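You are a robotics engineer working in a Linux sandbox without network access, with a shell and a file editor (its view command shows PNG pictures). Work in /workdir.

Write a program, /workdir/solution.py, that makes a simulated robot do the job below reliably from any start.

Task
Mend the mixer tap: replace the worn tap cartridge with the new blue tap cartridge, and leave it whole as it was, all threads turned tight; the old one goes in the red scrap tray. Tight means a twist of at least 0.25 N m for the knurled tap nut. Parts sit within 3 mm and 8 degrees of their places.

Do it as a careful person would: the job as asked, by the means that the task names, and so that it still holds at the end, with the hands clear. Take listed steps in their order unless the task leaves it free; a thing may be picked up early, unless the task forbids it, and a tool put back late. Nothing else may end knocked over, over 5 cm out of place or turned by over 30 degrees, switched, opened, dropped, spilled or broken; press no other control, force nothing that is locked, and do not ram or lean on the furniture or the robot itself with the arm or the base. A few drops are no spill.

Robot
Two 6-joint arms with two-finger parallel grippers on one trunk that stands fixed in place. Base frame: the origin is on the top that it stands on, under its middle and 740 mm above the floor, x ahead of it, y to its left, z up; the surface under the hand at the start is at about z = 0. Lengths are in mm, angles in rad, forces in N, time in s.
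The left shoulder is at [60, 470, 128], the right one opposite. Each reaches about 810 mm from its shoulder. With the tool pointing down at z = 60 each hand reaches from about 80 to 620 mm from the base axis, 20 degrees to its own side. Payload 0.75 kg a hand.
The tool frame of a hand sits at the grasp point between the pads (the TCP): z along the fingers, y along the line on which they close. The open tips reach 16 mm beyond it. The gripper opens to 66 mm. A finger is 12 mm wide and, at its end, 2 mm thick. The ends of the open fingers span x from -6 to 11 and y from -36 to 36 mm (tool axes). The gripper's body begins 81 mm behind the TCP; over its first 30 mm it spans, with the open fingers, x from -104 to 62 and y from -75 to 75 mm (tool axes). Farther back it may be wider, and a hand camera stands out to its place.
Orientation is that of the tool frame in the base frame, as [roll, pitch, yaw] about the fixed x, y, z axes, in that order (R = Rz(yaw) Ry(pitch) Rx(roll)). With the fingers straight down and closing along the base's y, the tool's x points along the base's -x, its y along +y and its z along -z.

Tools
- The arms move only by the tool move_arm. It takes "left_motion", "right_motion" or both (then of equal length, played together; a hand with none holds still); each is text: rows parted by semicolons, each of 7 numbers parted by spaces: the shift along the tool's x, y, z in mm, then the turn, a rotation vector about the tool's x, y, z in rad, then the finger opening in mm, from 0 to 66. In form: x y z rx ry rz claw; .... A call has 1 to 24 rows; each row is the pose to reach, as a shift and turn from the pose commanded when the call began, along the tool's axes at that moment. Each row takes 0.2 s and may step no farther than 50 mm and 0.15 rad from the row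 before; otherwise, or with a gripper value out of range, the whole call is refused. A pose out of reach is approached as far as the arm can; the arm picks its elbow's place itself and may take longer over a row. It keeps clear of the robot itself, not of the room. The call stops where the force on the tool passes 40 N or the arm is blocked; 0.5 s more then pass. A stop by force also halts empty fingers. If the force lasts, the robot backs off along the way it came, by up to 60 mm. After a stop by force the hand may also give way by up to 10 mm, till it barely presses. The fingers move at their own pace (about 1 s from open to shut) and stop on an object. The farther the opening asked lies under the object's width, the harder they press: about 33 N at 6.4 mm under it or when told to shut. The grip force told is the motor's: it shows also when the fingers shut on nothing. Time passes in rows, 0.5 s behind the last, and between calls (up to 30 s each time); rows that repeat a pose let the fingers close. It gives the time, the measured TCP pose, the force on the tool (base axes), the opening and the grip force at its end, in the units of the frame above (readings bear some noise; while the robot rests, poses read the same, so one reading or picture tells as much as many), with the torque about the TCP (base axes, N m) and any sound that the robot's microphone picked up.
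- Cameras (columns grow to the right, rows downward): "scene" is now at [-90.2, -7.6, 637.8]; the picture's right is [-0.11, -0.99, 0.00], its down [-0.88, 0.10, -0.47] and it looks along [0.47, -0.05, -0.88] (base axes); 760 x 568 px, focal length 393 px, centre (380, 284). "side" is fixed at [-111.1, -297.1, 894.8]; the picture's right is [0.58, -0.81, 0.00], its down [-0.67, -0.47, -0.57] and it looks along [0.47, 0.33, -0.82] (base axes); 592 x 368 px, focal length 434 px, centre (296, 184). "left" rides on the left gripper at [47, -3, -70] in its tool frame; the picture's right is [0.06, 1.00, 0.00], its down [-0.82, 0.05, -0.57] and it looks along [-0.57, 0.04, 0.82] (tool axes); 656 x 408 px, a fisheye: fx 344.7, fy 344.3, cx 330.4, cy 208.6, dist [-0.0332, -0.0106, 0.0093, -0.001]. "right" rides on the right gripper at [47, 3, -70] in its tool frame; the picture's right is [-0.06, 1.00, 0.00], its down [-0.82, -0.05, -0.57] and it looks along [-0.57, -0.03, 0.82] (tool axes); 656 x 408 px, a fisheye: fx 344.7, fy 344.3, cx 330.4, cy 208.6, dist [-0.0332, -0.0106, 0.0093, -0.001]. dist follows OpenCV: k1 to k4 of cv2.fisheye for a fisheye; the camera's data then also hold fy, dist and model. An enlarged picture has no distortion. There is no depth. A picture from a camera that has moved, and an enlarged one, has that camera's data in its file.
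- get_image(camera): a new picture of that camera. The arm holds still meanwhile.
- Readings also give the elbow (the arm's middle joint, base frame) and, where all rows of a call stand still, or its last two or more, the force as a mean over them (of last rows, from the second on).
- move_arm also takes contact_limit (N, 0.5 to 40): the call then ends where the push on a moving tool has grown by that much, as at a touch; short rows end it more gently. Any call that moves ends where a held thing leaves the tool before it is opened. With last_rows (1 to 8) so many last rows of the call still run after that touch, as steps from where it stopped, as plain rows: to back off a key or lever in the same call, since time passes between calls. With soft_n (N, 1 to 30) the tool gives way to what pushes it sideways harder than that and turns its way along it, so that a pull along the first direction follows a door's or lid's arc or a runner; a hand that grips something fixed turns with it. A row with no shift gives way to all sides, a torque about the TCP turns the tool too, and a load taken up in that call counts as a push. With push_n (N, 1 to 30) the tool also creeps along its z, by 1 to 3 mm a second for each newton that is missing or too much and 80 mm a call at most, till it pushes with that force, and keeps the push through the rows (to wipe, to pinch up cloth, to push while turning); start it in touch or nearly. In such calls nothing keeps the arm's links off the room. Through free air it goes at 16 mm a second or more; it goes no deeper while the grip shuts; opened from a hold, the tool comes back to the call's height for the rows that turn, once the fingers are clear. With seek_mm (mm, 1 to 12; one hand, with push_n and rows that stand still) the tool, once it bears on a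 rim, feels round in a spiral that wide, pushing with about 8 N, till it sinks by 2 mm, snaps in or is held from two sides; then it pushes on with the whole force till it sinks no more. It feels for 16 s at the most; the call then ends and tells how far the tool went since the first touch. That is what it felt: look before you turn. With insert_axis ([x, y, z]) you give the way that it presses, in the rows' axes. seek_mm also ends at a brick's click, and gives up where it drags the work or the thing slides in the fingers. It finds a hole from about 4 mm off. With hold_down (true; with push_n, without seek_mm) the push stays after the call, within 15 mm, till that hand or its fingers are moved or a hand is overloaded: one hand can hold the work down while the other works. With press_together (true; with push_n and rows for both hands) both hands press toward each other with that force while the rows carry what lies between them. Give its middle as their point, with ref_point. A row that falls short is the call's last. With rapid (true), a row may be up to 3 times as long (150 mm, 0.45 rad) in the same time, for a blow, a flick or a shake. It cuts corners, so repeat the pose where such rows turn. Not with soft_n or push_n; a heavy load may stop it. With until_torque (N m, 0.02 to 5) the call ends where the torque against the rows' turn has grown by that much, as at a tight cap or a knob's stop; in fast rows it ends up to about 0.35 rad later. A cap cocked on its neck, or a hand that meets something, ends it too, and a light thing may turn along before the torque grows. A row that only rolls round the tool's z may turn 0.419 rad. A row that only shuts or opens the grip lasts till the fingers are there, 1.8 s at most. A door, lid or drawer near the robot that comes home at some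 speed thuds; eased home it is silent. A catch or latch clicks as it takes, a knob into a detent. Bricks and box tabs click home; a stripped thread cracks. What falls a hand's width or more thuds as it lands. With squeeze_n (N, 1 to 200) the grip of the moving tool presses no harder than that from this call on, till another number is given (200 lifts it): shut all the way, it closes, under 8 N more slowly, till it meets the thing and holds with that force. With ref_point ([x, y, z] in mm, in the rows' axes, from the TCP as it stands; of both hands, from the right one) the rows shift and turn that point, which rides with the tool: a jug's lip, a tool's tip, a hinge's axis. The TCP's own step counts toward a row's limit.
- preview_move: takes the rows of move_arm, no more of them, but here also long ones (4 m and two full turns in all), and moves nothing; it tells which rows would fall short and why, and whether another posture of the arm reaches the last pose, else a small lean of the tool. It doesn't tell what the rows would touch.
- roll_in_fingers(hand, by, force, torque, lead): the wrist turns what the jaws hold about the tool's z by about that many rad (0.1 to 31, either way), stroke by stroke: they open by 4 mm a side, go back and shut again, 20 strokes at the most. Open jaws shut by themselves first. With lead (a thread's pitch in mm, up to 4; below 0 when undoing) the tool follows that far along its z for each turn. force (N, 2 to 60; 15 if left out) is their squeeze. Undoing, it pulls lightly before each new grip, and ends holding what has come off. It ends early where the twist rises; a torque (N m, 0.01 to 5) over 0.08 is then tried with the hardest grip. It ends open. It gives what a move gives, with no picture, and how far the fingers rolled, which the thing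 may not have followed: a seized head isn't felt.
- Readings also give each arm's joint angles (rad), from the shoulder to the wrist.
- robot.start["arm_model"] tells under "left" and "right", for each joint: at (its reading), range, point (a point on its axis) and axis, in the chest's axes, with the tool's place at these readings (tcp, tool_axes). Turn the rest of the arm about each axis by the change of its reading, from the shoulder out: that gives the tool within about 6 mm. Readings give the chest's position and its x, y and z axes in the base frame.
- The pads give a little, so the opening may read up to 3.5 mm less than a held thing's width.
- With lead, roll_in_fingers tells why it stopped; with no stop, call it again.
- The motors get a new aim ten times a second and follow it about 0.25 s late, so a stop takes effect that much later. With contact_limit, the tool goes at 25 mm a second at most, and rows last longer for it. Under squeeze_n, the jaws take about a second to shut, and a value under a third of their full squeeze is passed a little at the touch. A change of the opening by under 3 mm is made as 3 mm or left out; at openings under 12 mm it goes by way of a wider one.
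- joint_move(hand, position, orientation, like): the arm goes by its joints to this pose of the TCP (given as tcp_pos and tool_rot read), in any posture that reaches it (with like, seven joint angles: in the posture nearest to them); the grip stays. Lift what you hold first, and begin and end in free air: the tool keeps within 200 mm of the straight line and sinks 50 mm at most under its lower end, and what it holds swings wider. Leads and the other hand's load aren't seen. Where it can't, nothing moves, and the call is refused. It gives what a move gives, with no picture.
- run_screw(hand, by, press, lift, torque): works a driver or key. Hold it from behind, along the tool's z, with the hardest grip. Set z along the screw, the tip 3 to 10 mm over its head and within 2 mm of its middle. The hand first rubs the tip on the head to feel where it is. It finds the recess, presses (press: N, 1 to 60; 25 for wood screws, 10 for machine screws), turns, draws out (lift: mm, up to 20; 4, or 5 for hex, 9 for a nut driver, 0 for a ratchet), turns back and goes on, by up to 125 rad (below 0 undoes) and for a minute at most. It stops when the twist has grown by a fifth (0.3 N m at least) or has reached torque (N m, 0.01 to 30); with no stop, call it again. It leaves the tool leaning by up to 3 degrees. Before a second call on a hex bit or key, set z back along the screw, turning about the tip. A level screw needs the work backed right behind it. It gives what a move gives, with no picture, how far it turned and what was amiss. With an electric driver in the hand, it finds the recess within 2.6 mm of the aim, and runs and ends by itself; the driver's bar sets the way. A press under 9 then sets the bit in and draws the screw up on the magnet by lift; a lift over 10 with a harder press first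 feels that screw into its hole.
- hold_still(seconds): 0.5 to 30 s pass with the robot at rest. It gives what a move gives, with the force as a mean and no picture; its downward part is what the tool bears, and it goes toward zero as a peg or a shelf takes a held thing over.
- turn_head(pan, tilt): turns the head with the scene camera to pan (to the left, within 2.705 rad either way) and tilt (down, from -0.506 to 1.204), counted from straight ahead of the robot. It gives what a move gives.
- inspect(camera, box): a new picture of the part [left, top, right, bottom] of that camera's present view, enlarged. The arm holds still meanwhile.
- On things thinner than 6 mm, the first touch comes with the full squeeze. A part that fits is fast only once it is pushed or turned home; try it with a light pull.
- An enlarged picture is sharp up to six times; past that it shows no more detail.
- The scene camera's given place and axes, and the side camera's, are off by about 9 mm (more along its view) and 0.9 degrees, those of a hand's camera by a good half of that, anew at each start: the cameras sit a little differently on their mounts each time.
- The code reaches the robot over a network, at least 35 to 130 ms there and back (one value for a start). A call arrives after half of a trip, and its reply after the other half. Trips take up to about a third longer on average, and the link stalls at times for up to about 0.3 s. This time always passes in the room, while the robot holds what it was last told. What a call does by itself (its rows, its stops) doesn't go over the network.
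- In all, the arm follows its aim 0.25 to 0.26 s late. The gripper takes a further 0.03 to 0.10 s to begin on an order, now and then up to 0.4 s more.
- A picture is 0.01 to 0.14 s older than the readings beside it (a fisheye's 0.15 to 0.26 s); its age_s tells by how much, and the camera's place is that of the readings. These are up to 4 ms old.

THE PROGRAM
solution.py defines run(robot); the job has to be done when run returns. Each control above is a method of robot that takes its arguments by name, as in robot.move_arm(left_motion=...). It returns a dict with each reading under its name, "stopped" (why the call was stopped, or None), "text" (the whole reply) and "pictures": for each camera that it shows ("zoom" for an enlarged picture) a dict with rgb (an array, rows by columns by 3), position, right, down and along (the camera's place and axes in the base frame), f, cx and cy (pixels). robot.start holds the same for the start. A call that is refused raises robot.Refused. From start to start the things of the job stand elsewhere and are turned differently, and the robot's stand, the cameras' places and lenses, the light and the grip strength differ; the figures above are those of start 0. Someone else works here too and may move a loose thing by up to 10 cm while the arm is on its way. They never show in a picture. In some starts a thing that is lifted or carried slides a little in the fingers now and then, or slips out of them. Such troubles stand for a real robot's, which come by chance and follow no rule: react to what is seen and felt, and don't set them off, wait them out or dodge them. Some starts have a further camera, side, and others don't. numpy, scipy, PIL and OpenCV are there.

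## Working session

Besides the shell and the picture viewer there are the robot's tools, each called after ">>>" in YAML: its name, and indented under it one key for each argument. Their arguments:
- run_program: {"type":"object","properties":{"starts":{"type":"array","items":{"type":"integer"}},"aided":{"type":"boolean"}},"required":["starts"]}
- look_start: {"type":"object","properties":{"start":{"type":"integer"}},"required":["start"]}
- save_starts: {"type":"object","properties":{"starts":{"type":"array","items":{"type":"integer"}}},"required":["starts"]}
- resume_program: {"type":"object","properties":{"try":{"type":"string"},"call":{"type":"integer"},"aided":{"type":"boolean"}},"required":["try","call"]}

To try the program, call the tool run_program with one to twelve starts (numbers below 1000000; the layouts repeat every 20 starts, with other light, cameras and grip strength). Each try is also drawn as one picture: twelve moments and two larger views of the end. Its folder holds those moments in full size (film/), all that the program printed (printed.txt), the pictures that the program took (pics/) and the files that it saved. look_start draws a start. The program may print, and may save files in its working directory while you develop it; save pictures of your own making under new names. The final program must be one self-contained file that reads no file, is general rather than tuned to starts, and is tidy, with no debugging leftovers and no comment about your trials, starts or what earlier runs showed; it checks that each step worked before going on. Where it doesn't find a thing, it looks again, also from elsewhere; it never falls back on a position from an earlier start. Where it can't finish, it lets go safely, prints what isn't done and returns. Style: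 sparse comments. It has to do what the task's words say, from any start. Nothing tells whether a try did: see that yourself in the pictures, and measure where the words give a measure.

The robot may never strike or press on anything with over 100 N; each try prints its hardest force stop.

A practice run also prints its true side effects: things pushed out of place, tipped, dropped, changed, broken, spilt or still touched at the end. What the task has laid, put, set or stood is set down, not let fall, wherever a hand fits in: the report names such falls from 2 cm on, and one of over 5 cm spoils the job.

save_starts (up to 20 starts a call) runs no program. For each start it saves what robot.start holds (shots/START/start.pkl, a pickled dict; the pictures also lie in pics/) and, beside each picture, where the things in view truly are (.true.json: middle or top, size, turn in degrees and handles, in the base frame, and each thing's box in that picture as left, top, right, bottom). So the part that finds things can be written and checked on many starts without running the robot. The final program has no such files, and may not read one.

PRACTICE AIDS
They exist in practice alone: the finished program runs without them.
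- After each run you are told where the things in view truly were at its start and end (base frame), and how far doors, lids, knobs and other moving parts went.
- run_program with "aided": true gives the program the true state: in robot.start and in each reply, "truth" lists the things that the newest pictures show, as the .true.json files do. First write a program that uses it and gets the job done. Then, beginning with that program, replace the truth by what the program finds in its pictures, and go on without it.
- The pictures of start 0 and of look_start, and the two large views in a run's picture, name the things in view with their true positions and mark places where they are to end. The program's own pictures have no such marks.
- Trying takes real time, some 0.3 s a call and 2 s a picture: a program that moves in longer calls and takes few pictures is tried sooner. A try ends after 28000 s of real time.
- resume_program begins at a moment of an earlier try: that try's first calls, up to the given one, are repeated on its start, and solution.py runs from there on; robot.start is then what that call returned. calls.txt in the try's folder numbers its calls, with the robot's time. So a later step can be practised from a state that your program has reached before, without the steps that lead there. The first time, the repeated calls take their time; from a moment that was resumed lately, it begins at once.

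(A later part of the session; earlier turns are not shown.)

```bash
cd /workdir && wc -l src/* && cat dev/build.sh dev/lg.sh dev/odd.sh && cat src/a_geom.py src/b_view.py
```

```text
   88 src/a_geom.py
  227 src/b_view.py
  186 src/c_arm.py
  153 src/d_shape.py
   46 src/e_parts.py
   61 src/f_scene.py
  550 src/g_job.py
 1311 total
#!/bin/bash
# dev/build.sh [RUN CALL]
cd /workdir
( cat src/[a-y]_*.py dev/spy.py; if [ -n "$1" ]; then echo "REPLAY = ('$1', $2)"; else echo "REPLAY = None"; fi; cat dev/main.py ) > solution.py
python -m py_compile solution.py
#!/bin/bash
# compact log: dev/lg.sh RUN [from] [to] ; ALL=1 shows every call
f=$(ls -d /workdir/runs/$1* | head -1)/log.txt
sed -n "/${2:-.}/,/${3:-ZZZZ}/p" $f | sed 's/  */ /g; s/np.float64//g; s/array//g; s/\[ /[/g; s/the commanded pose is now the measured one//; s/(right hand)//' | if [ -n "$ALL" ]; then cat; else grep -v "^ #[0-9]* pic" | grep -v "^ #.* T=\[[^a-zA-Z]*$"; fi | cut -c1-${W:-300}
#!/bin/bash
# the unusual lines of a run
f=$(ls -d /workdir/runs/$1* | head -1)/log.txt
python - "$f" <<'P'
import re,sys
last={}
for l in open(sys.argv[1]):
    l=re.sub(r'\s+',' ',l).strip().replace('[ ','[').replace('np.float64','').replace('the commanded pose is now the measured one','')
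    show=False
    if l.startswith(('TAKE','PUT','SCRAP')): head=l; print('  >',l[:3]+l[l.find(' ',5):] if ' ' in l else l,end=''); nl=True; continue
    m=re.match(r'in hand (.*?) \[(.*?)\] ([\d.]+)',l)
    if m:
        v=[float(x) for x in m[2].replace('|','').split()]; q=float(m[3]); o=last.get(m[1]); last[m[1]]=v
        show=q<0.5 or max(abs(v[0]),abs(v[2]))>4 or abs(v[3])>3.5
    m=re.match(r'on table .*?\] ([\d.]+)',l)
    if m: show=float(m[1])<0.55
    if l.startswith(('search','twists','tight','NO ','!','lug')) or 'NO BOARD' in l: show=True
    if l.startswith('grasp') and '[0.0 0.0 0.0 | 0.0 0.0 0.0]' not in l.replace('-0.0','0.0'): show=True
    if l.startswith('#') and re.search('stopped|reach|heard|went',l) and not re.search('heard: (pop|snap)$|torque grew',l): show=True; l=re.sub(r' g=.*? T=\[.*?\]','',l)
    m=re.match(r'SEATED .*?\[(.*?)\] ([\d.]+)',l)
    if m:
        v=[float(x) for x in m[1].replace('|','').split()]; show=abs(v[2])>2 or float(m[2])<0.55
    if re.match(r'\S*(Trouble|Lost|Error)',l): show=True
    if show: print('\n',l[:int(__import__('os').environ.get('W',210))],end='')
print()
P
"""Mend the mixer tap: strip it, swap the cartridge, build it up again."""
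import copy

import cv2
import numpy as np
from scipy.optimize import least_squares
from scipy.spatial.transform import Rotation

inv = np.linalg.inv
norm = np.linalg.norm
DOWN = np.diag([-1.0, 1.0, -1.0])
UP = np.array([0.0, 0.0, 1.0])


class Trouble(Exception):
    """A step did not work."""


class Lost(Trouble):
    """The part is no longer in the fingers."""


# ---------------------------------------------------------------- geometry

def turn(vector):
    return Rotation.from_rotvec(vector).as_matrix()


def rotvec(R):
    return Rotation.from_matrix(R).as_rotvec()


def pose(R=np.eye(3), p=(0, 0, 0)):
    T = np.eye(4)
    T[:3, :3], T[:3, 3] = R, p
    return T


def shift(x=0.0, y=0.0, z=0.0):
    return pose(p=(x, y, z))


def nudge(v):
    return pose(turn(v[3:6]), v[:3])


def upright(p, yaw=0.0):
    return pose(turn(yaw * UP), p)


def pitch(angle):
    return pose(turn([0, angle, 0]))


def spin(angle):
    return pose(turn(angle * UP))


def downward(p, yaw=0.0):
    return pose(turn(yaw * UP) @ DOWN, p)


def apply(T, points):
    return np.asarray(points, float) @ T[:3, :3].T + T[:3, 3]


def gap(A, B):
    """Shift and turn from pose A to pose B, in the outer frame's axes."""
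    return np.r_[B[:3, 3] - A[:3, 3], rotvec(B[:3, :3] @ A[:3, :3].T)]


def blend(A, B, t):
    d = gap(A, B) * t
    return pose(turn(d[3:]) @ A[:3, :3], A[:3, 3] + d[:3])


def heading(T):
    return np.arctan2(T[1, 0], T[0, 0])


def wrap(a):
    return (a + np.pi) % (2 * np.pi) - np.pi


def unit(v):
    return v / norm(v, axis=-1, keepdims=True)


# ---------------------------------------------------------------- pictures

COLOURS = {"mat": ((-0.09, 0.055), (-0.06, 0.1)), "red": ((0.41, 2), (-0.25, 0.15)), "blue": ((-1, 0.07), (-2, -0.2)),
           "brass": ((0.08, 0.38), (0.24, 2)), "wood": ((0.16, 0.38), (-0.02, 0.22)), "grey": ((0.055, 0.17), (-0.18, -0.01)),
           "warm": ((0.08, 0.38), (0.02, 2))}


class View:
    """An undistorted picture; T is the camera's pose in the frame one works in."""

    def __init__(self, picture):
        self.rgb = picture["rgb"].astype(np.float32)
        self.f = picture["f"]
        self.c = np.array([picture["cx"], picture["cy"]]) - 0.5
        u, _, vt = np.linalg.svd(np.array([picture[k] for k in ("right", "down", "along")], float).T)
        self.T = pose(u @ vt, picture["position"])
        self.h, self.w = self.rgb.shape[:2]
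        self.log = np.log(cv2.GaussianBlur(self.rgb, (0, 0), 0.6) + 14)
        r, g, b = np.moveaxis(cv2.GaussianBlur(self.rgb, (0, 0), 0.8) + 6, -1, 0)
        red, yellow = (r - g) / (r + g), (g - b) / (g + b)
        mat = (red < -0.045) & (yellow > -0.01) & (yellow < 0.22) & (g > 35)
        self.light = g
        self.red = red - np.median(np.r_[red[mat], [-0.11] * 999])
        self.yellow = yellow - np.median(np.r_[yellow[mat], [0.09] * 999])

    def mask(self, colour):
        """Colours are told by their difference from the green mat's."""
        (a, b), (c, d) = COLOURS[colour]
        return ((self.red > a) & (self.red < b) & (self.yellow > c) & (self.yellow < d)).astype(np.float32)

    def pix(self, q):
        return self.f * q[..., :2] / np.maximum(q[..., 2:], 1.0) + self.c

    def project(self, points, T=None):
        return self.pix(apply(inv(self.T if T is None else T), points))

    def on_plane(self, uv, z):
        uv = np.asarray(uv, float)
        d = np.concatenate([(uv - self.c) / self.f, np.ones(uv.shape[:-1] + (1,))], -1) @ self.T[:3, :3].T
        return self.T[:3, 3] + d * (z - self.T[2, 3]) / d[..., 2:]

    def shows(self, uv, margin=2):
        return (uv > margin).all(-1) & (uv < np.array([self.w, self.h]) - 1 - margin).all(-1)

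    def normals(self, T, points, along, outward):
        uv = self.project(points, T)
        d = self.project(points + 0.2 * along, T) - uv
        n = unit(np.stack([d[:, 1], -d[:, 0]], 1))
        flip = ((self.project(points + 0.2 * outward, T) - uv) * n).sum(1) < 0
        return uv, np.where(flip[:, None], -n, n)


def sample(image, uv):
    grid = uv.reshape(-1, uv.shape[-2], 2).astype(np.float32)
    parts = [cv2.remap(image, grid[i:i + 30000], None, cv2.INTER_LINEAR, borderMode=cv2.BORDER_REPLICATE)
             for i in range(0, len(grid), 30000)]
    return np.concatenate(parts).reshape(uv.shape[:-1] + image.shape[2:])


def profiles(image, uv, n, steps):
    """Values along each normal, averaged over a strip three pixels wide."""
    side = np.stack([-n[:, 1], n[:, 0]], 1)[:, None]
    line = uv[:, None] + steps[..., None] * n[:, None]
    return sum(sample(image, line + j * side) for j in (-1, 0, 1)) / 3


def edge_middle(image, uv, n):
    """Moves points that lie near a step edge onto it, to a fraction of a pixel."""
    d = profiles(image, uv, n, np.arange(-3, 3.1, 0.5))
    a, b = d[:, :2].mean(1, keepdims=True), d[:, -2:].mean(1, keepdims=True)
    part = (d - b) / np.where(abs(a - b) < 1e-3, 1e-3, a - b)
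    return uv + np.clip(part[:, 2:-2].sum(1) * 0.5 - 2.25, -2, 2)[:, None] * n


def solve(residuals, size=6, soft=0.3):
    scale = np.array([1, 1, 1, 0.005, 0.005, 0.005])[:size]
    return least_squares(residuals, np.zeros(size), loss="soft_l1", f_scale=soft, x_scale=scale, max_nfev=30)


# ---------------------------------------------------------------- camera mount

def finger_outline(width):
    """Points, directions and outer sides of the open fingers' edges, in the tool frame."""
    points, along, outward = [], [], []
    for side in (-1, 1):
        far = np.array([-1.55, side * width / 2, 16])
        near = far + [10.2, side * 0.68, 0]
        for start, d, n, t in ((far, [1, 0, 0], [0, 0, 1], np.linspace(1.5, 8.7, 10)),
                               (far, [-0.167, 0, -1], [-1, -side, 0], np.linspace(2, 28, 20)),
                               (near, [0.249, side * 0.284, -1], [0, 0, 1], np.linspace(1.5, 14, 12))):
            points += list(start + t[:, None] * d)
            along += [d] * len(t)
            outward += [n] * len(t)
    return np.array(points), np.array(along, float), np.array(outward, float)


def fit_mount(view, given, width):
    """The hand camera's true pose in the tool frame, from the fingers in its picture."""
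    P, D, N = finger_outline(width)
    grey = np.log(view.light + 4)
    soft = cv2.GaussianBlur(grey, (0, 0), 2)
    _, n = view.normals(given, P, D, N)
    a = np.arange(-11, 11.1, 0.7)
    grid = np.stack(np.meshgrid(a, a, np.arange(-13, 13.1, 1.3)), -1).reshape(-1, 1, 3)
    uv = view.pix(apply(inv(given), P) - grid)
    score = np.clip(sample(soft, uv + 3 * n) - sample(soft, uv - 3 * n), -0.3, 0.3) * view.shows(uv)
    X = given @ pose(p=grid[score.mean(1).argmax(), 0])
    for reach in (8, 4, 2):
        uv, n = view.normals(X, P, D, N)
        steps = np.arange(-reach - 1, reach + 1.1, 0.5)
        values = profiles(grey, uv, n, steps)
        rise = values[:, 4:] - values[:, :-4]
        seen = edge_middle(view.rgb[..., 1].copy(), uv + steps[2:-2][rise.argmax(1), None] * n, n)
        ok = (rise.max(1) > 0.12) & view.shows(seen, 4)

        def residuals(x):
            moved = X @ nudge(x)
            return np.r_[((view.project(P, moved) - seen) * n).sum(1)[ok], gap(given, moved)[3:] / 0.004]

        fit = solve(residuals)
        X = X @ nudge(fit.x)
    return X if (abs(fit.fun[:-3]) < 0.8).sum() > 0.7 * len(P) else None


# ---------------------------------------------------------------- the tap's board

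BOARD = np.array([70.0, 75.0, 18.0])
SPOUT = np.array([-124.0, 16.0, 85.4])
SCREWS = np.array([[x, y, 18.6] for x in (-58, 58) for y in (-63, 63)])


def board_outline(eye, count):
    points, outward = [], []
    for k in (0, 1):
        for side in (-1, 1):
            p, n = np.zeros((count, 3)), np.zeros((count, 3))
            p[:, k], n[:, k] = side * BOARD[k], side
            p[:, 1 - k] = np.linspace(-0.94, 0.94, count) * BOARD[1 - k]
            p[:, 2] = -0.8 if side * eye[k] > BOARD[k] else BOARD[2] - 1
            points.append(p)
            outward.append(n)
    return np.vstack(points), np.cross(np.vstack(outward), UP), np.vstack(outward)


def search_board(view, T, span):
    P, _, N = board_outline(T[:3, 3], 16)
    wood, green = (cv2.GaussianBlur(view.mask(colour), (0, 0), 2.5) for colour in ("wood", "mat"))
    lean = np.radians(np.arange(-span, span + 0.1, 0.8))
    roll = np.radians(np.arange(-0.8 * span, 0.8 * span + 0.1, 1.6))
    turns = turn(np.stack(np.meshgrid(lean, lean, roll), -1).reshape(-1, 3)) @ T[:3, :3]
    best = (-1.0, T)
    for dz in np.linspace(-1.5, 1.5, 5) * span:
        eye = T[:3, 3] + dz * UP
        inner, outer = (view.pix((P + s * N - eye) @ turns) for s in (-4, 4))
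        score = (sample(wood, inner) * sample(green, outer) * view.shows(outer)).mean(1)
        if score.max() > best[0]:
            best = (score.max(), pose(turns[score.argmax()], eye))
    return best[1]


def find_screws(view, T):
    a = np.arange(-8, 8.01, 0.25)
    grid = np.stack(np.meshgrid(a, a, [0.0]), -1)[:, :, 0]
    r = norm(grid, axis=-1)
    points, seen = [], []
    for screw in SCREWS:
        uv = view.project(screw + grid, T)
        colour = sample(view.rgb, uv) + 6
        warm = (colour[..., 0] - colour[..., 2]) / (colour[..., 0] + colour[..., 2])
        ring, core = warm[(r > 6.5) & (r < 8)], np.median(warm[r < 1.5])
        if view.shows(uv).all() and ring.std() < 0.03 and np.median(ring) - core > 0.1:
            weight = np.clip(2 * (np.median(ring) - warm) / (np.median(ring) - core) - 0.5, 0, 1) * (r < 6.5)
            points.append(screw)
            seen.append(view.project(screw + (grid * weight[..., None]).sum((0, 1)) / weight.sum(), T))
    return np.reshape(points, (-1, 3)), np.reshape(seen, (-1, 2))


def find_spout(view, T):
    """The spout's two long edges: their points, normals and places in the picture."""
    x = np.linspace(-118, -32, 30)
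    P = np.array([[a, side * SPOUT[1], SPOUT[2]] for side in (-1, 1) for a in x])
    uv, n = view.normals(T, P, np.array([1.0, 0, 0]), P * [0, 1, 0])
    steps = np.arange(11, -9.1, -0.5)
    v = profiles(view.log, uv, n, steps)
    change = norm(v[:, 2:] - v[:, :-2], axis=-1)
    peak = (change[:, 1:-1] > 0.12) & (change[:, 1:-1] > change[:, 2:])
    i, k = np.arange(len(P)), peak.argmax(1)
    a, b, c = (change[i, k + j] for j in range(3))
    at = steps[2:-2][k] - 0.25 * np.clip((c - a) / np.maximum(2 * b - a - c, 1e-6), -1, 1)
    ok = peak.any(1) & (abs(at) < 7.5) & view.shows(uv, 4) & (sample(view.red, uv + 10 * n) < 0.37)
    ok = np.tile(ok[:30] & ok[30:] & (abs(at[:30] + at[30:]) < 3.5), 2)
    return P[ok], n[ok], (uv + at[:, None] * n)[ok]


def fit_board(view, guess, span, spout):
    """The camera's pose in the tap's frame and its information matrix, or None."""
    T = search_board(view, guess, span)
    contrast = view.rgb[..., 0] - view.rgb[..., 1]
    for reach in (12, 6, 3, 2):
        P, D, N = board_outline(T[:3, 3], 40)
        uv, n = view.normals(T, P, D, N)
        steps = np.arange(-reach - 3, reach + 3.1, 0.5)
        v = profiles(view.red, uv, n, steps)
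        fall = (v[:, 4:-8] - v[:, 8:-4]) * ((v[:, :-12] > 0.14) & (v[:, :-12] < 0.37) & (v[:, 12:] < 0.06))
        seen = edge_middle(contrast, uv + steps[6:-6][fall.argmax(1), None] * n, n)
        ok = (fall.max(1) > 0.05) & view.shows(seen, 5)
        if ok.sum() < 40:
            return None
        screws, spots = find_screws(view, T) if reach < 4 else (SCREWS[:0], seen[:0])
        Q, m, marks = find_spout(view, T)
        weight = 0.5 * (spout and reach < 4 and abs(T[1, 3]) < 14 and len(Q) > 12)

        def residuals(x):
            moved = T @ nudge(x)
            wide = np.reshape(((view.project(Q, moved) - marks) * m).sum(1), (2, -1))
            return np.r_[((view.project(P, moved) - seen) * n).sum(1)[ok], weight * (wide[0] - wide[1]),
                         2 * (view.project(screws, moved) - spots).ravel(), gap(guess, moved)[:3] / 200]

        fit = solve(residuals)
        T = T @ nudge(fit.x)
    good = abs(fit.fun[:ok.sum()]) < 0.5
    sides = np.bincount(np.flatnonzero(ok)[good] // 40, minlength=4)
    if good.sum() < 55 or good.mean() < 0.75 or np.sort(sides)[1] < 8:
        return None
    return T, fit.jac.T @ fit.jac / 0.4 ** 2
```

```bash
cd /workdir && cat src/c_arm.py src/d_shape.py
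```

```text
# ---------------------------------------------------------------- the arm

class Arm:
    """One arm. T is its tool's true pose: the reading, corrected by what its camera has seen."""

    JOINTS = [0, 1, 3, 4, 5, 6]

    def __init__(self, robot, side):
        self.robot, self.side = robot, side
        model = robot.start["arm_model"][side]
        chest = pose(np.array(robot.start["chest axes"], float).T, robot.start["chest position"])
        self.points = apply(chest, model["point"])[self.JOINTS]
        self.directions = unit(np.array(model["axis"], float)[self.JOINTS]) @ chest[:3, :3].T
        self.zero, self.limits = np.array(model["at"])[self.JOINTS], np.array(model["range"])[self.JOINTS]
        self.shoulder = self.points[1]
        self.mount = self.load = self.held = None
        self.sightings = []
        self.errors = np.zeros(10)
        self.note(robot.start)
        self.claw = min(66.0, round(self.width))

    def note(self, reply):
        get = lambda name: reply[f"{self.side}_{name}"]
        self.reply = reply
        read = pose(Rotation.from_euler("xyz", get("tool_rot")).as_matrix(), get("tcp_pos"))
        self.q = np.array(get("joint angles"), float)[self.JOINTS]
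        self.force, self.torque = np.array(get("wrist_force")), np.array(get("wrist_torque"))
        self.width = get("grip_width")
        self.read, self.tool = read, inv(self.chain(self.q)[-1]) @ read
        self.T = self.true(self.q, self.tool, self.errors)
        return reply

    def chain(self, q):
        """How far each link has moved from where the model has it."""
        T, out = np.eye(4), []
        for R, point in zip(turn(self.directions * (q - self.zero)[:, None]), self.points):
            T = T @ pose(R, point - R @ point)
            out.append(T)
        return np.array(out)

    def true(self, q, tool, errors):
        return upright(errors[6:9], errors[9]) @ self.chain(q + errors[:6])[-1] @ tool

    def joints(self, T, q):
        """The joint readings, found from q on, at which the tool is truly at T; None if out of reach."""
        T, q = inv(upright(self.errors[6:9], self.errors[9])) @ T, q + self.errors[:6]
        for _ in range(25):
            links = self.chain(q)
            d = gap(links[-1] @ self.tool, T)
            if norm(d * [1, 1, 1, 100, 100, 100]) < 0.02:
                return q - self.errors[:6]
            axes = np.einsum("kij,kj->ki", links[:, :3, :3], self.directions)
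            points = np.einsum("kij,kj->ki", links[:, :3, :3], self.points) + links[:, :3, 3]
            step = np.linalg.lstsq(np.c_[np.cross(axes, T[:3, 3] - d[:3] - points), axes].T, d, rcond=None)[0]
            q = q + step / max(1, abs(step).max() / 0.4)
        return None

    def posture(self, T):
        """The joint readings for the tool at T with the elbow up and the wrist unflipped; None if too near a limit."""
        x, y = T[:2, 3] - self.shoulder[:2]
        bearing = np.arctan2(y, x)
        q = self.joints(T, np.array([bearing, 0.3, 1.2, 0, 1.6, bearing - np.arctan2(-T[0, 1], T[1, 1])]))
        if q is None:
            return None
        q[5] = wrap(q[5])
        margin = np.array([0.1, 0.1, 0.25, 1.3, 0.06, 0.05])
        return q if q[4] > 0.25 and (abs(q - self.limits.mean(1)) < np.ptp(self.limits, axis=1) / 2 - margin).all() else None

    def line(self, goal):
        """Poses on the straight line to the goal, turning the way round that the joints allow."""
        q = self.posture(goal)
        if q is None:
            raise Trouble(f"the {self.side} arm does not reach far enough")
        count = 2 + int(max(norm(gap(self.T, goal)[:2]) / 25, abs(q - self.q).max() / 0.3))
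        return [pose(self.true(self.q + t * (q - self.q), self.tool, self.errors)[:3, :3], blend(self.T, goal, t)[:3, 3])
                for t in np.linspace(0, 1, count)]

    def learn(self, camera, information):
        """Refits the joints' offsets to the camera poses seen so far; the newest counts most."""
        self.sightings = self.sightings[-7:] + [(self.q, self.tool, camera, np.linalg.cholesky(information).T)]
        prior = np.array([0.03] * 6 + [10, 10, 4, 0.02])
        drift = np.array([1.5] * 3 + [0.006] * 3)

        def residuals(errors):
            out = [errors / prior]
            for age, (q, tool, seen, root) in enumerate(self.sightings[::-1]):
                E = inv(seen) @ self.true(q, tool, errors) @ self.mount
                e = np.r_[E[:3, 3], rotvec(E[:3, :3])]
                out.append(e / drift / 2 if age else root @ e)
            return np.concatenate(out)

        self.errors = least_squares(residuals, self.errors, x_scale=prior, max_nfev=8).x
        self.note(self.reply)

    def play(self, rows, **options):
        text = "; ".join(" ".join(f"{v:.4f}" for v in row) for row in rows)
        reply = self.note(self.robot.move_arm(**{f"{self.side}_motion": text}, **options))
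        if self.load and self.width < self.held - 5:
            raise Lost(f"the {self.load.name} slipped out of the fingers")
        return reply

    def commands(self, path):
        """The poses to ask for so that the tool truly follows the path, as far as that is in reach."""
        q, out = self.q, []
        for T in path:
            q = self.joints(T, q)
            if q is None:
                break
            out.append(self.chain(q)[-1] @ self.tool)
        return out

    def row(self, E):
        return [*E[:3, 3], *rotvec(E[:3, :3]), self.claw]

    def glide(self, *targets, step=30.0, rest=0, **options):
        """Through the poses in straight lines, easing in and out. False if stopped on the way."""
        corners = [self.T, *targets]
        legs = [max(norm(d[:3]) / step, norm(d[3:]) / 0.125, 1e-6) for d in map(gap, corners, corners[1:])]
        ends = np.r_[0, np.cumsum(legs)]
        ramp = [0.35, 0.7] if ends[-1] > 2.5 else []
        paces = np.array(ramp + [1.0] * int(np.ceil(ends[-1] - 2 * sum(ramp))) + ramp[::-1])
        path = []
        for s in np.cumsum(paces) / paces.sum() * ends[-1]:
            k = min(np.searchsorted(ends, s) - 1, len(legs) - 1)
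            path.append(blend(corners[k], corners[k + 1], (s - ends[k]) / legs[k]))
        start, wanted, path = self.read, len(path), self.commands(path)
        whole = len(path) == wanted
        path += path[-1:] * rest
        while path:
            count = len(path) if len(path) <= 23 else 18
            part, path = path[:count], path[count:]
            reply = self.play([self.row(inv(start) @ T) for T in part], **options)
            start = part[-1]
            if reply["stopped"] or "out of reach" in reply["text"]:
                return False
        return whole

    def roll(self, angle, pace=0.4, **options):
        """Turns the wrist alone; positive is clockwise as seen from above."""
        count = int(np.ceil(abs(angle) / pace))
        return self.play([[0, 0, 0, 0, 0, angle * (i + 1) / count, self.claw] for i in range(count)], **options)

    def settle(self, target, within=0.8, tries=5):
        """Corrects by the readings until the tool rests at the target."""
        for _ in range(tries):
            d = gap(self.T, target)
            if norm(d[:3] * [1, 1, 0.4]) < within and norm(d[3:]) < 0.012 * within:
                return True
            if not self.glide(blend(self.T, target, 1.0 if norm(d[:3]) > 6 else 0.8), step=15):
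                return False
        return False

    def descend(self, target, within=0.7):
        """Down in shrinking steps, so that the joints' friction keeps its sense while the aim is corrected."""
        for left in (14, 7, 3, 1):
            if left + 1.5 < apply(inv(self.T), target[:3, 3])[2] and not self.glide(target @ shift(z=-left), step=12):
                return False
        for _ in range(5):
            E = inv(self.T) @ target
            if norm(E[:2, 3]) < within and abs(E[2, 3]) < 2 and norm(rotvec(E[:3, :3])) < 0.015 * within:
                break
            if not self.glide(target):
                return False
        return True

    def press(self, force, rows, **options):
        """Creeps straight down till it pushes with that force."""
        way = (inv(self.read) @ self.commands([shift(z=-5) @ self.T])[0])[:3, 3]
        return self.play([self.row(np.eye(4))] * rows, push_n=force, insert_axis=unit(way).tolist(), **options)

    def fingers(self, opening, rest=0, **options):
        self.claw = opening
        return self.play([[0] * 6 + [opening]] * (1 + rest), **options)

    def picture(self, box):
        view = View(self.robot.inspect(camera=self.side, box=box)["pictures"]["zoom"])
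        if self.mount is not None:
            view.T = self.T @ self.mount
        return view

    def calibrate(self):
        view = self.picture([140, 70, 520, 290])
        self.mount = fit_mount(view, inv(self.read) @ view.T, self.width)
        return self.mount is not None


# ---------------------------------------------------------------- the parts' shapes

class Shape:
    """A turned profile of (radius, z) corners, and bars between two ends of (x, half width, low z, high z)."""

    def __init__(self, profile=(), bars=(), dots=()):
        self.profile = np.reshape(profile, (-1, 2)).astype(float)
        self.bars = np.reshape(bars, (-1, 2, 4)).astype(float)
        self.solid = np.zeros((900, 400), np.uint8)
        if len(profile):
            cv2.fillPoly(self.solid, [np.round(self.profile * 10).astype(np.int32)], 1)
            self.solid = cv2.erode(self.solid, np.ones((3, 3)), borderType=cv2.BORDER_REFLECT)
            self.solid[:2] = 0
        lines = []
        for r, *middle in [(r, 0, 0, z) for r, z in self.profile if r > 0] + list(dots):
            a = np.linspace(0, 2 * np.pi, int(3 * r + 12), endpoint=False)
            radial = np.stack([np.cos(a), np.sin(a), 0 * a], 1)
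            lines.append(np.c_[r * radial + middle, np.cross(UP, radial)])
        for bar in self.bars:
            a, b = np.array([[[x, w, low], [x, w, high], [x, -w, high], [x, -w, low]] for x, w, low, high in bar])
            for k in range(4):
                lines += [self.line(a[k], b[k]), self.line(a[k - 1], a[k]), self.line(b[k - 1], b[k])]
        self.lines = np.vstack(lines)
        self.place(np.eye(4))

    def place(self, frame):
        self.frame, self.points = frame, apply(frame, self.lines[:, :3])
        self.height, self.radius = self.points[:, 2].max(), norm(self.points[:, :2], axis=1).max()
        self.middle = 0.8 * self.height * UP
        self.size = norm(self.points - self.middle, axis=1).max()

    def resting(self, tipped):
        """The shape as it lies on a flat top when it is tipped like that."""
        other = copy.copy(self)
        other.place(shift(z=-apply(tipped, self.points)[:, 2].min()) @ tipped)
        return other

    @staticmethod
    def line(a, b):
        count = max(1, int(norm(b - a) / 1.5))
        t = (np.arange(count)[:, None] + 0.5) / count
        return np.c_[a + t * (b - a), np.tile(unit(b - a), (count, 1))]

    def contains(self, points):
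        r, z = np.hypot(points[..., 0], points[..., 1]), points[..., 2]
        out = self.solid[np.clip(z * 10 + 0.5, 0, 899).astype(int), np.clip(r * 10 + 0.5, 0, 399).astype(int)] > 0
        for a, b in self.bars:
            t = (points[..., 0] - a[0]) / (b[0] - a[0])
            w, low, high = (a[k] + t * (b[k] - a[k]) for k in (1, 2, 3))
            out |= (abs(t - 0.5) < 0.499) & (abs(points[..., 1]) < w - 0.05) & (z > low + 0.05) & (z < high - 0.05)
        return out

    def edges(self, eye):
        """Points and directions of the edges and outlines that show from the eye."""
        lines, eye = [self.lines], apply(inv(self.frame), eye)
        for (r, z), (r2, z2) in zip(self.profile, self.profile[1:]):
            if 0 < r == r2 < norm(eye[:2]) and z2 > z + 3:
                for side in (-1, 1):
                    p = turn(side * np.arccos(r / norm(eye[:2])) * UP) @ (r * unit(eye * [1, 1, 0]))
                    lines.append(self.line(p + z * UP, p + z2 * UP))
        lines = np.vstack(lines)
        rays = lines[:, None, :3] + unit(eye - lines[:, None, :3]) * np.arange(0.4, 100, 0.8)[:, None]
        lines = lines[~self.contains(rays).any(1)]
        return apply(self.frame, lines[:, :3]), lines[:, 3:] @ self.frame[:3, :3].T


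def crossings(view, T, P, D):
    uv = view.pix(apply(T, P))
    d = view.pix(apply(T, P + 0.2 * D)) - uv
    return uv, np.stack([d[:, 1], -d[:, 0]], 1) / np.maximum(norm(d, axis=1, keepdims=True), 1e-6)


def slope(image, uv, n, step):
    return norm(sample(image, uv + step * n) - sample(image, uv - step * n), axis=-1)


def best_guess(view, shape, guesses, blur):
    """Of poses that differ little, the one whose edges fall best on the picture's, and its score."""
    guesses = inv(view.T) @ np.array(guesses)
    P, D = shape.edges(inv(guesses[len(guesses) // 2])[:3, 3])
    P, D = P[::1 + len(P) // 150], D[::1 + len(P) // 150]
    moved = lambda points: view.pix(points @ guesses[:, :3, :3].transpose(0, 2, 1) + guesses[:, None, :3, 3])
    uv = moved(P)
    n = unit((moved(P + 0.2 * D) - uv)[..., ::-1] * [1, -1] + 1e-9)
    image = cv2.GaussianBlur(view.log, (0, 0), blur)
    across, along = slope(image, uv, n, blur), slope(image, uv, n[..., ::-1] * [1, -1], blur)
    score = (np.minimum(across, 0.3) - np.minimum(along, 0.3)) * view.shows(uv)
    return view.T @ guesses[score.mean(1).argmax()], score.mean(1).max()


def fit_shape(view, shape, guess, prior, spread, reaches=(5, 3, 2, 1.5)):
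    """Refines a pose on the picture's edges. spread: how far it may differ from the prior, in its own axes."""
    X = guess
    for reach in reaches:
        T = inv(view.T) @ X
        P, D = shape.edges(inv(T)[:3, 3])
        uv, n = crossings(view, T, P, D)
        steps = np.arange(-reach - 1.5, reach + 1.6, 0.5)
        v = profiles(view.log, uv, n, steps)
        rise = norm(v[:, 4:] - v[:, :-4], axis=-1)
        before, here, after = rise[:, :-2], rise[:, 1:-1], rise[:, 2:]
        merit = (here >= before) * (here > after) * np.minimum(here, 0.4) * np.exp(-(steps[3:-3] / reach) ** 2)
        i, k = np.arange(len(P)), merit.argmax(1)
        part = (after - before)[i, k] / np.maximum(2 * here - before - after, 1e-6)[i, k]
        seen = uv + (steps[3:-3][k] + 0.25 * np.clip(part, -1, 1))[:, None] * n
        shown = view.shows(uv, 5)
        ok = shown & (merit[i, k] > 0) & (here[i, k] > 0.09)

        def residuals(x):
            E = inv(prior) @ X @ nudge(x)
            off = np.r_[E[:3, 3], rotvec(E[:3, :3])] / spread
            return np.r_[((view.pix(apply(T @ nudge(x), P)) - seen) * n).sum(1)[ok], off * (1 + abs(off))]

        fit = solve(residuals, soft=0.5)
        X = X @ nudge(fit.x)
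    return X, (abs(fit.fun[:-6]) < 0.8).sum() / max(shown.sum(), 40)


def around(T, centre, span, step):
    """Poses on a grid about T, turned about a point of its own."""
    ranges = [np.linspace(-a, a, 2 * int(round(a / b)) + 1) * (a >= b / 2) for a, b in zip(span, step)]
    grid = np.stack(np.meshgrid(*ranges), -1).reshape(-1, 6)
    E = np.tile(np.eye(4), (len(grid), 1, 1))
    E[:, :3, :3] = turn(grid[:, 3:])
    E[:, :3, 3] = grid[:, :3] + centre - E[:, :3, :3] @ centre
    return T @ E


def scan(view, shape, X, span, size, limit=np.inf):
    """The best pose on a grid of that size within the span."""
    step = np.array([1, 1, 1, 1 / shape.size, 1 / shape.size, 1 / shape.radius])
    scale = view.f / norm(apply(X, shape.middle) - view.T[:3, 3])
    poses = around(X, shape.middle, np.minimum(span, limit * step), size * step)
    return best_guess(view, shape, poses, max(1.0, 0.45 * size * scale))


def best(fits):
    return max(fits, key=lambda fit: fit[1])


def fit_part(view, shape, colour, guess, span, spread):
    """A part's pose within span of the guess and how well it fits, from 0 to 1."""
    spread, rough = np.array(spread, float), scan(view, shape, guess, span, 3.5)[0]
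    starts = [guess] + [scan(view, shape, X, span, 1.2, 3.5)[0] for X in (guess, rough)]
    X, quality = best(fit_shape(view, shape, X, guess, spread) for X in starts)
    if span[5]:
        turned = best_guess(view, shape, [X @ spin(a) for a in np.linspace(-0.4, 0.4, 41)], 1.5)[0]
        X, quality = best([(X, quality), fit_shape(view, shape, turned, guess, spread, (2, 1.5))])
    outline = cv2.convexHull(view.project(apply(X, shape.points)).clip(-2000, 2000).astype(np.int32))
    inside = cv2.fillConvexPoly(np.zeros((view.h, view.w), np.uint8), outline, 1) > 0
    return X, quality * (inside.any() and view.mask(colour)[inside].mean() > 0.15)
```

```bash
cd /workdir && cat src/e_parts.py src/f_scene.py
```

```text
NUT = Shape([(21.5, 0), (24.9, 0), (24.9, 26.2), (23.85, 27.3), (9.9, 27.3), (9.9, 24), (21.5, 24)])
RING = Shape([(10.3, 0), (14.9, 0), (14.9, 8.9), (14.4, 9.4), (10.3, 9.4)])
DOME = Shape([(26, 0), (28, 0), (28, 58.1), (25, 61.2), (8, 61.2), (8, 59), (26, 59)])
CARTRIDGE = Shape([(0, 0), (15.5, 0), (15.5, 39), (14.5, 40), (9, 40), (9, 53.2), (8, 54.2), (0, 54.2)],
                  [(-3.9, 3.9, 54.2, 80.3), (3.9, 3.9, 54.2, 80.3), (-19.3, 3.2, 16, 34.7), (-15, 3.2, 16, 34.7)])
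LEVER = Shape([], [(-15.5, 15.1, 0, 19.4), (15.5, 15.1, 0, 19.4), (-83.3, 11.4, 15, 19.4), (-15.5, 14.9, 14, 19.4),
                   (-14.8, 14, 19.4, 20.5), (14.4, 14, 19.4, 20.5), (-82.2, 10.3, 19.4, 20.5), (-16.2, 13.8, 19.4, 20.5)],
              [(2.5, 0, 4, 21.2), (2.5, 0, -4, 21.2)])
WHOLE_TAP = Shape([], [(-83.3, 11.4, 182, 187), (15.5, 15.1, 181, 187), (-124, 16, 75, 85.4), (-28, 16, 70, 85.4)])


def lug_angle(view, X):
    """By which quarter turn the pose of a cartridge that is seen from above misses its lug."""
    lug = np.array([[x, y, z] for x in (-18.5, -17.5) for y in (-2, 0, 2) for z in (18, 26, 34)])
    body = CARTRIDGE.lines[norm(CARTRIDGE.lines[:, :2], axis=1) < 15.6, :3]
    outline = cv2.convexHull(view.project(apply(X, body * [1.05, 1.05, 1])).astype(np.float32))
    scores = []
    for quarter in range(4):
        uv = view.project(apply(X @ spin(quarter * np.pi / 2), lug))
        clear = np.array([cv2.pointPolygonTest(outline, (u, v), False) < 0 for u, v in uv]) & view.shows(uv)
        scores.append((sample(view.mask("blue"), uv[None])[0, clear].sum() + 0.4) / (clear.sum() + 1))
    say("lug", np.array(scores))
    return np.argmax(scores) * np.pi / 2


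class Part:
    """seat: its height on the tap; entry: how far above that it first meets a tight place; push: what seats it;
    grip and waist: the height and width at which it is held, from above and when it lies some other way."""

    def __init__(self, name, shape, colour, seat, entry, push, grip, waist, ahead=2.0, tips=(0, np.pi / 2, np.pi)):
        self.name, self.shape, self.colour = name, shape, colour
        self.seat, self.entry, self.push, self.waist = seat, entry, push, waist
        self.grasp, self.width, self.opening = downward([ahead, 0, grip[0]]), grip[1], min(66, max(30, grip[1] + 17))
        self.round = not len(shape.bars)
        self.sides = [shape.resting(pitch(angle)) for angle in tips]
        self.spot, self.side, self.last = None, 0, None

    def lay(self, X, side, level):
        """Notes where it rests and on which of its sides."""
        self.spot, self.side, self.last = upright([*X[:2, 3], level], heading(X)), side, X[:3, 3]

    def spins(self, side):
        """Whether it looks the same however it is turned when it rests on that side."""
        return self.round and side != 1


# ---------------------------------------------------------------- the table from the head

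CELL = 4.0
TABLE = np.stack(np.meshgrid(np.arange(-100, 700, CELL), np.arange(-700, 700, CELL), [0.0], indexing="ij"), -1)[:, :, 0]


def from_above(view, colour, z=0.0):
    uv = view.project(TABLE + z * UP)
    return sample(view.mask(colour), uv) * view.shows(uv)


def cell(points):
    return (points[..., 1::-1] - TABLE[0, 0, 1::-1]) / CELL


def blobs(view, mask, z, least, most):
    """Middles of the mask's patches whose area, seen square on, lies between least and most."""
    count, labels, stats, middles = cv2.connectedComponentsWithStats(mask.astype(np.uint8))
    places = view.on_plane(middles[1:], z)
    depth = apply(inv(view.T), places)[:, 2]
    area = stats[1:, cv2.CC_STAT_AREA] * depth ** 3 / view.f ** 2 / norm(places - view.T[:3, 3], axis=1)
    return list(places[(area > least) & (area < most) & (depth > 0)])


def guess_board(view):
    """The board's pose, up to quarter turns, where wood lies inside its outline and mat outside."""
    wood, mat = (cv2.GaussianBlur(from_above(view, colour, BOARD[2]), (0, 0), 1) for colour in ("wood", "mat"))
    places = TABLE[cv2.dilate(wood, np.ones((15, 15))) > 0.8][:, None]
    P, _, N = board_outline(np.zeros(3), 10)
    best = (0.3, None)
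    for yaw in np.radians(np.arange(-45, 45, 5)) if len(places) else ():
        inner, outer = (cell(places + (P + s * N) @ turn(yaw * UP).T) for s in (-7, 12))
        score = (sample(wood, inner) * sample(mat, outer)).mean(1)
        if score.max() > best[0]:
            best = (score.max(), upright(places[score.argmax(), 0], yaw))
    return best[1]


def distance(free):
    """For each cell of the table, how far it is to one that is not free."""
    return CELL * cv2.distanceTransform(free.astype(np.uint8), cv2.DIST_L2, 5)


def from_leaflet(view):
    bright = sample(view.light, view.project(TABLE)) > 0.7 * np.median(view.light[view.mask("mat") > 0])
    return distance(cv2.blur(from_above(view, "grey") * bright, (21, 21)) < 0.47)


def from_box(points, X, low, high):
    local = apply(inv(X), points)
    return norm(local - np.clip(local, low, high), axis=-1)


def hand_points(opening):
    """Points on the fingers, the camera and the gripper's body, in the tool frame."""
    fingers = [[x, side * (opening / 2 + y), 16 - t] for t in np.linspace(0, 97, 20) for side in (-1, 1)
               for x in np.linspace(-1.6 - 0.167 * t, 8.7 + 0.249 * t, 3) for y in (0, 2 + 0.284 * t)]
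    block = lambda *ranges: np.stack(np.meshgrid(*[np.linspace(*r) for r in ranges]), -1).reshape(-1, 3)
    return np.vstack([fingers, block((35, 70, 3), (-22, 22, 4), (-62, -81, 2)), block((-104, 62, 9), (-75, 75, 8), (-81, -141, 3))])
```

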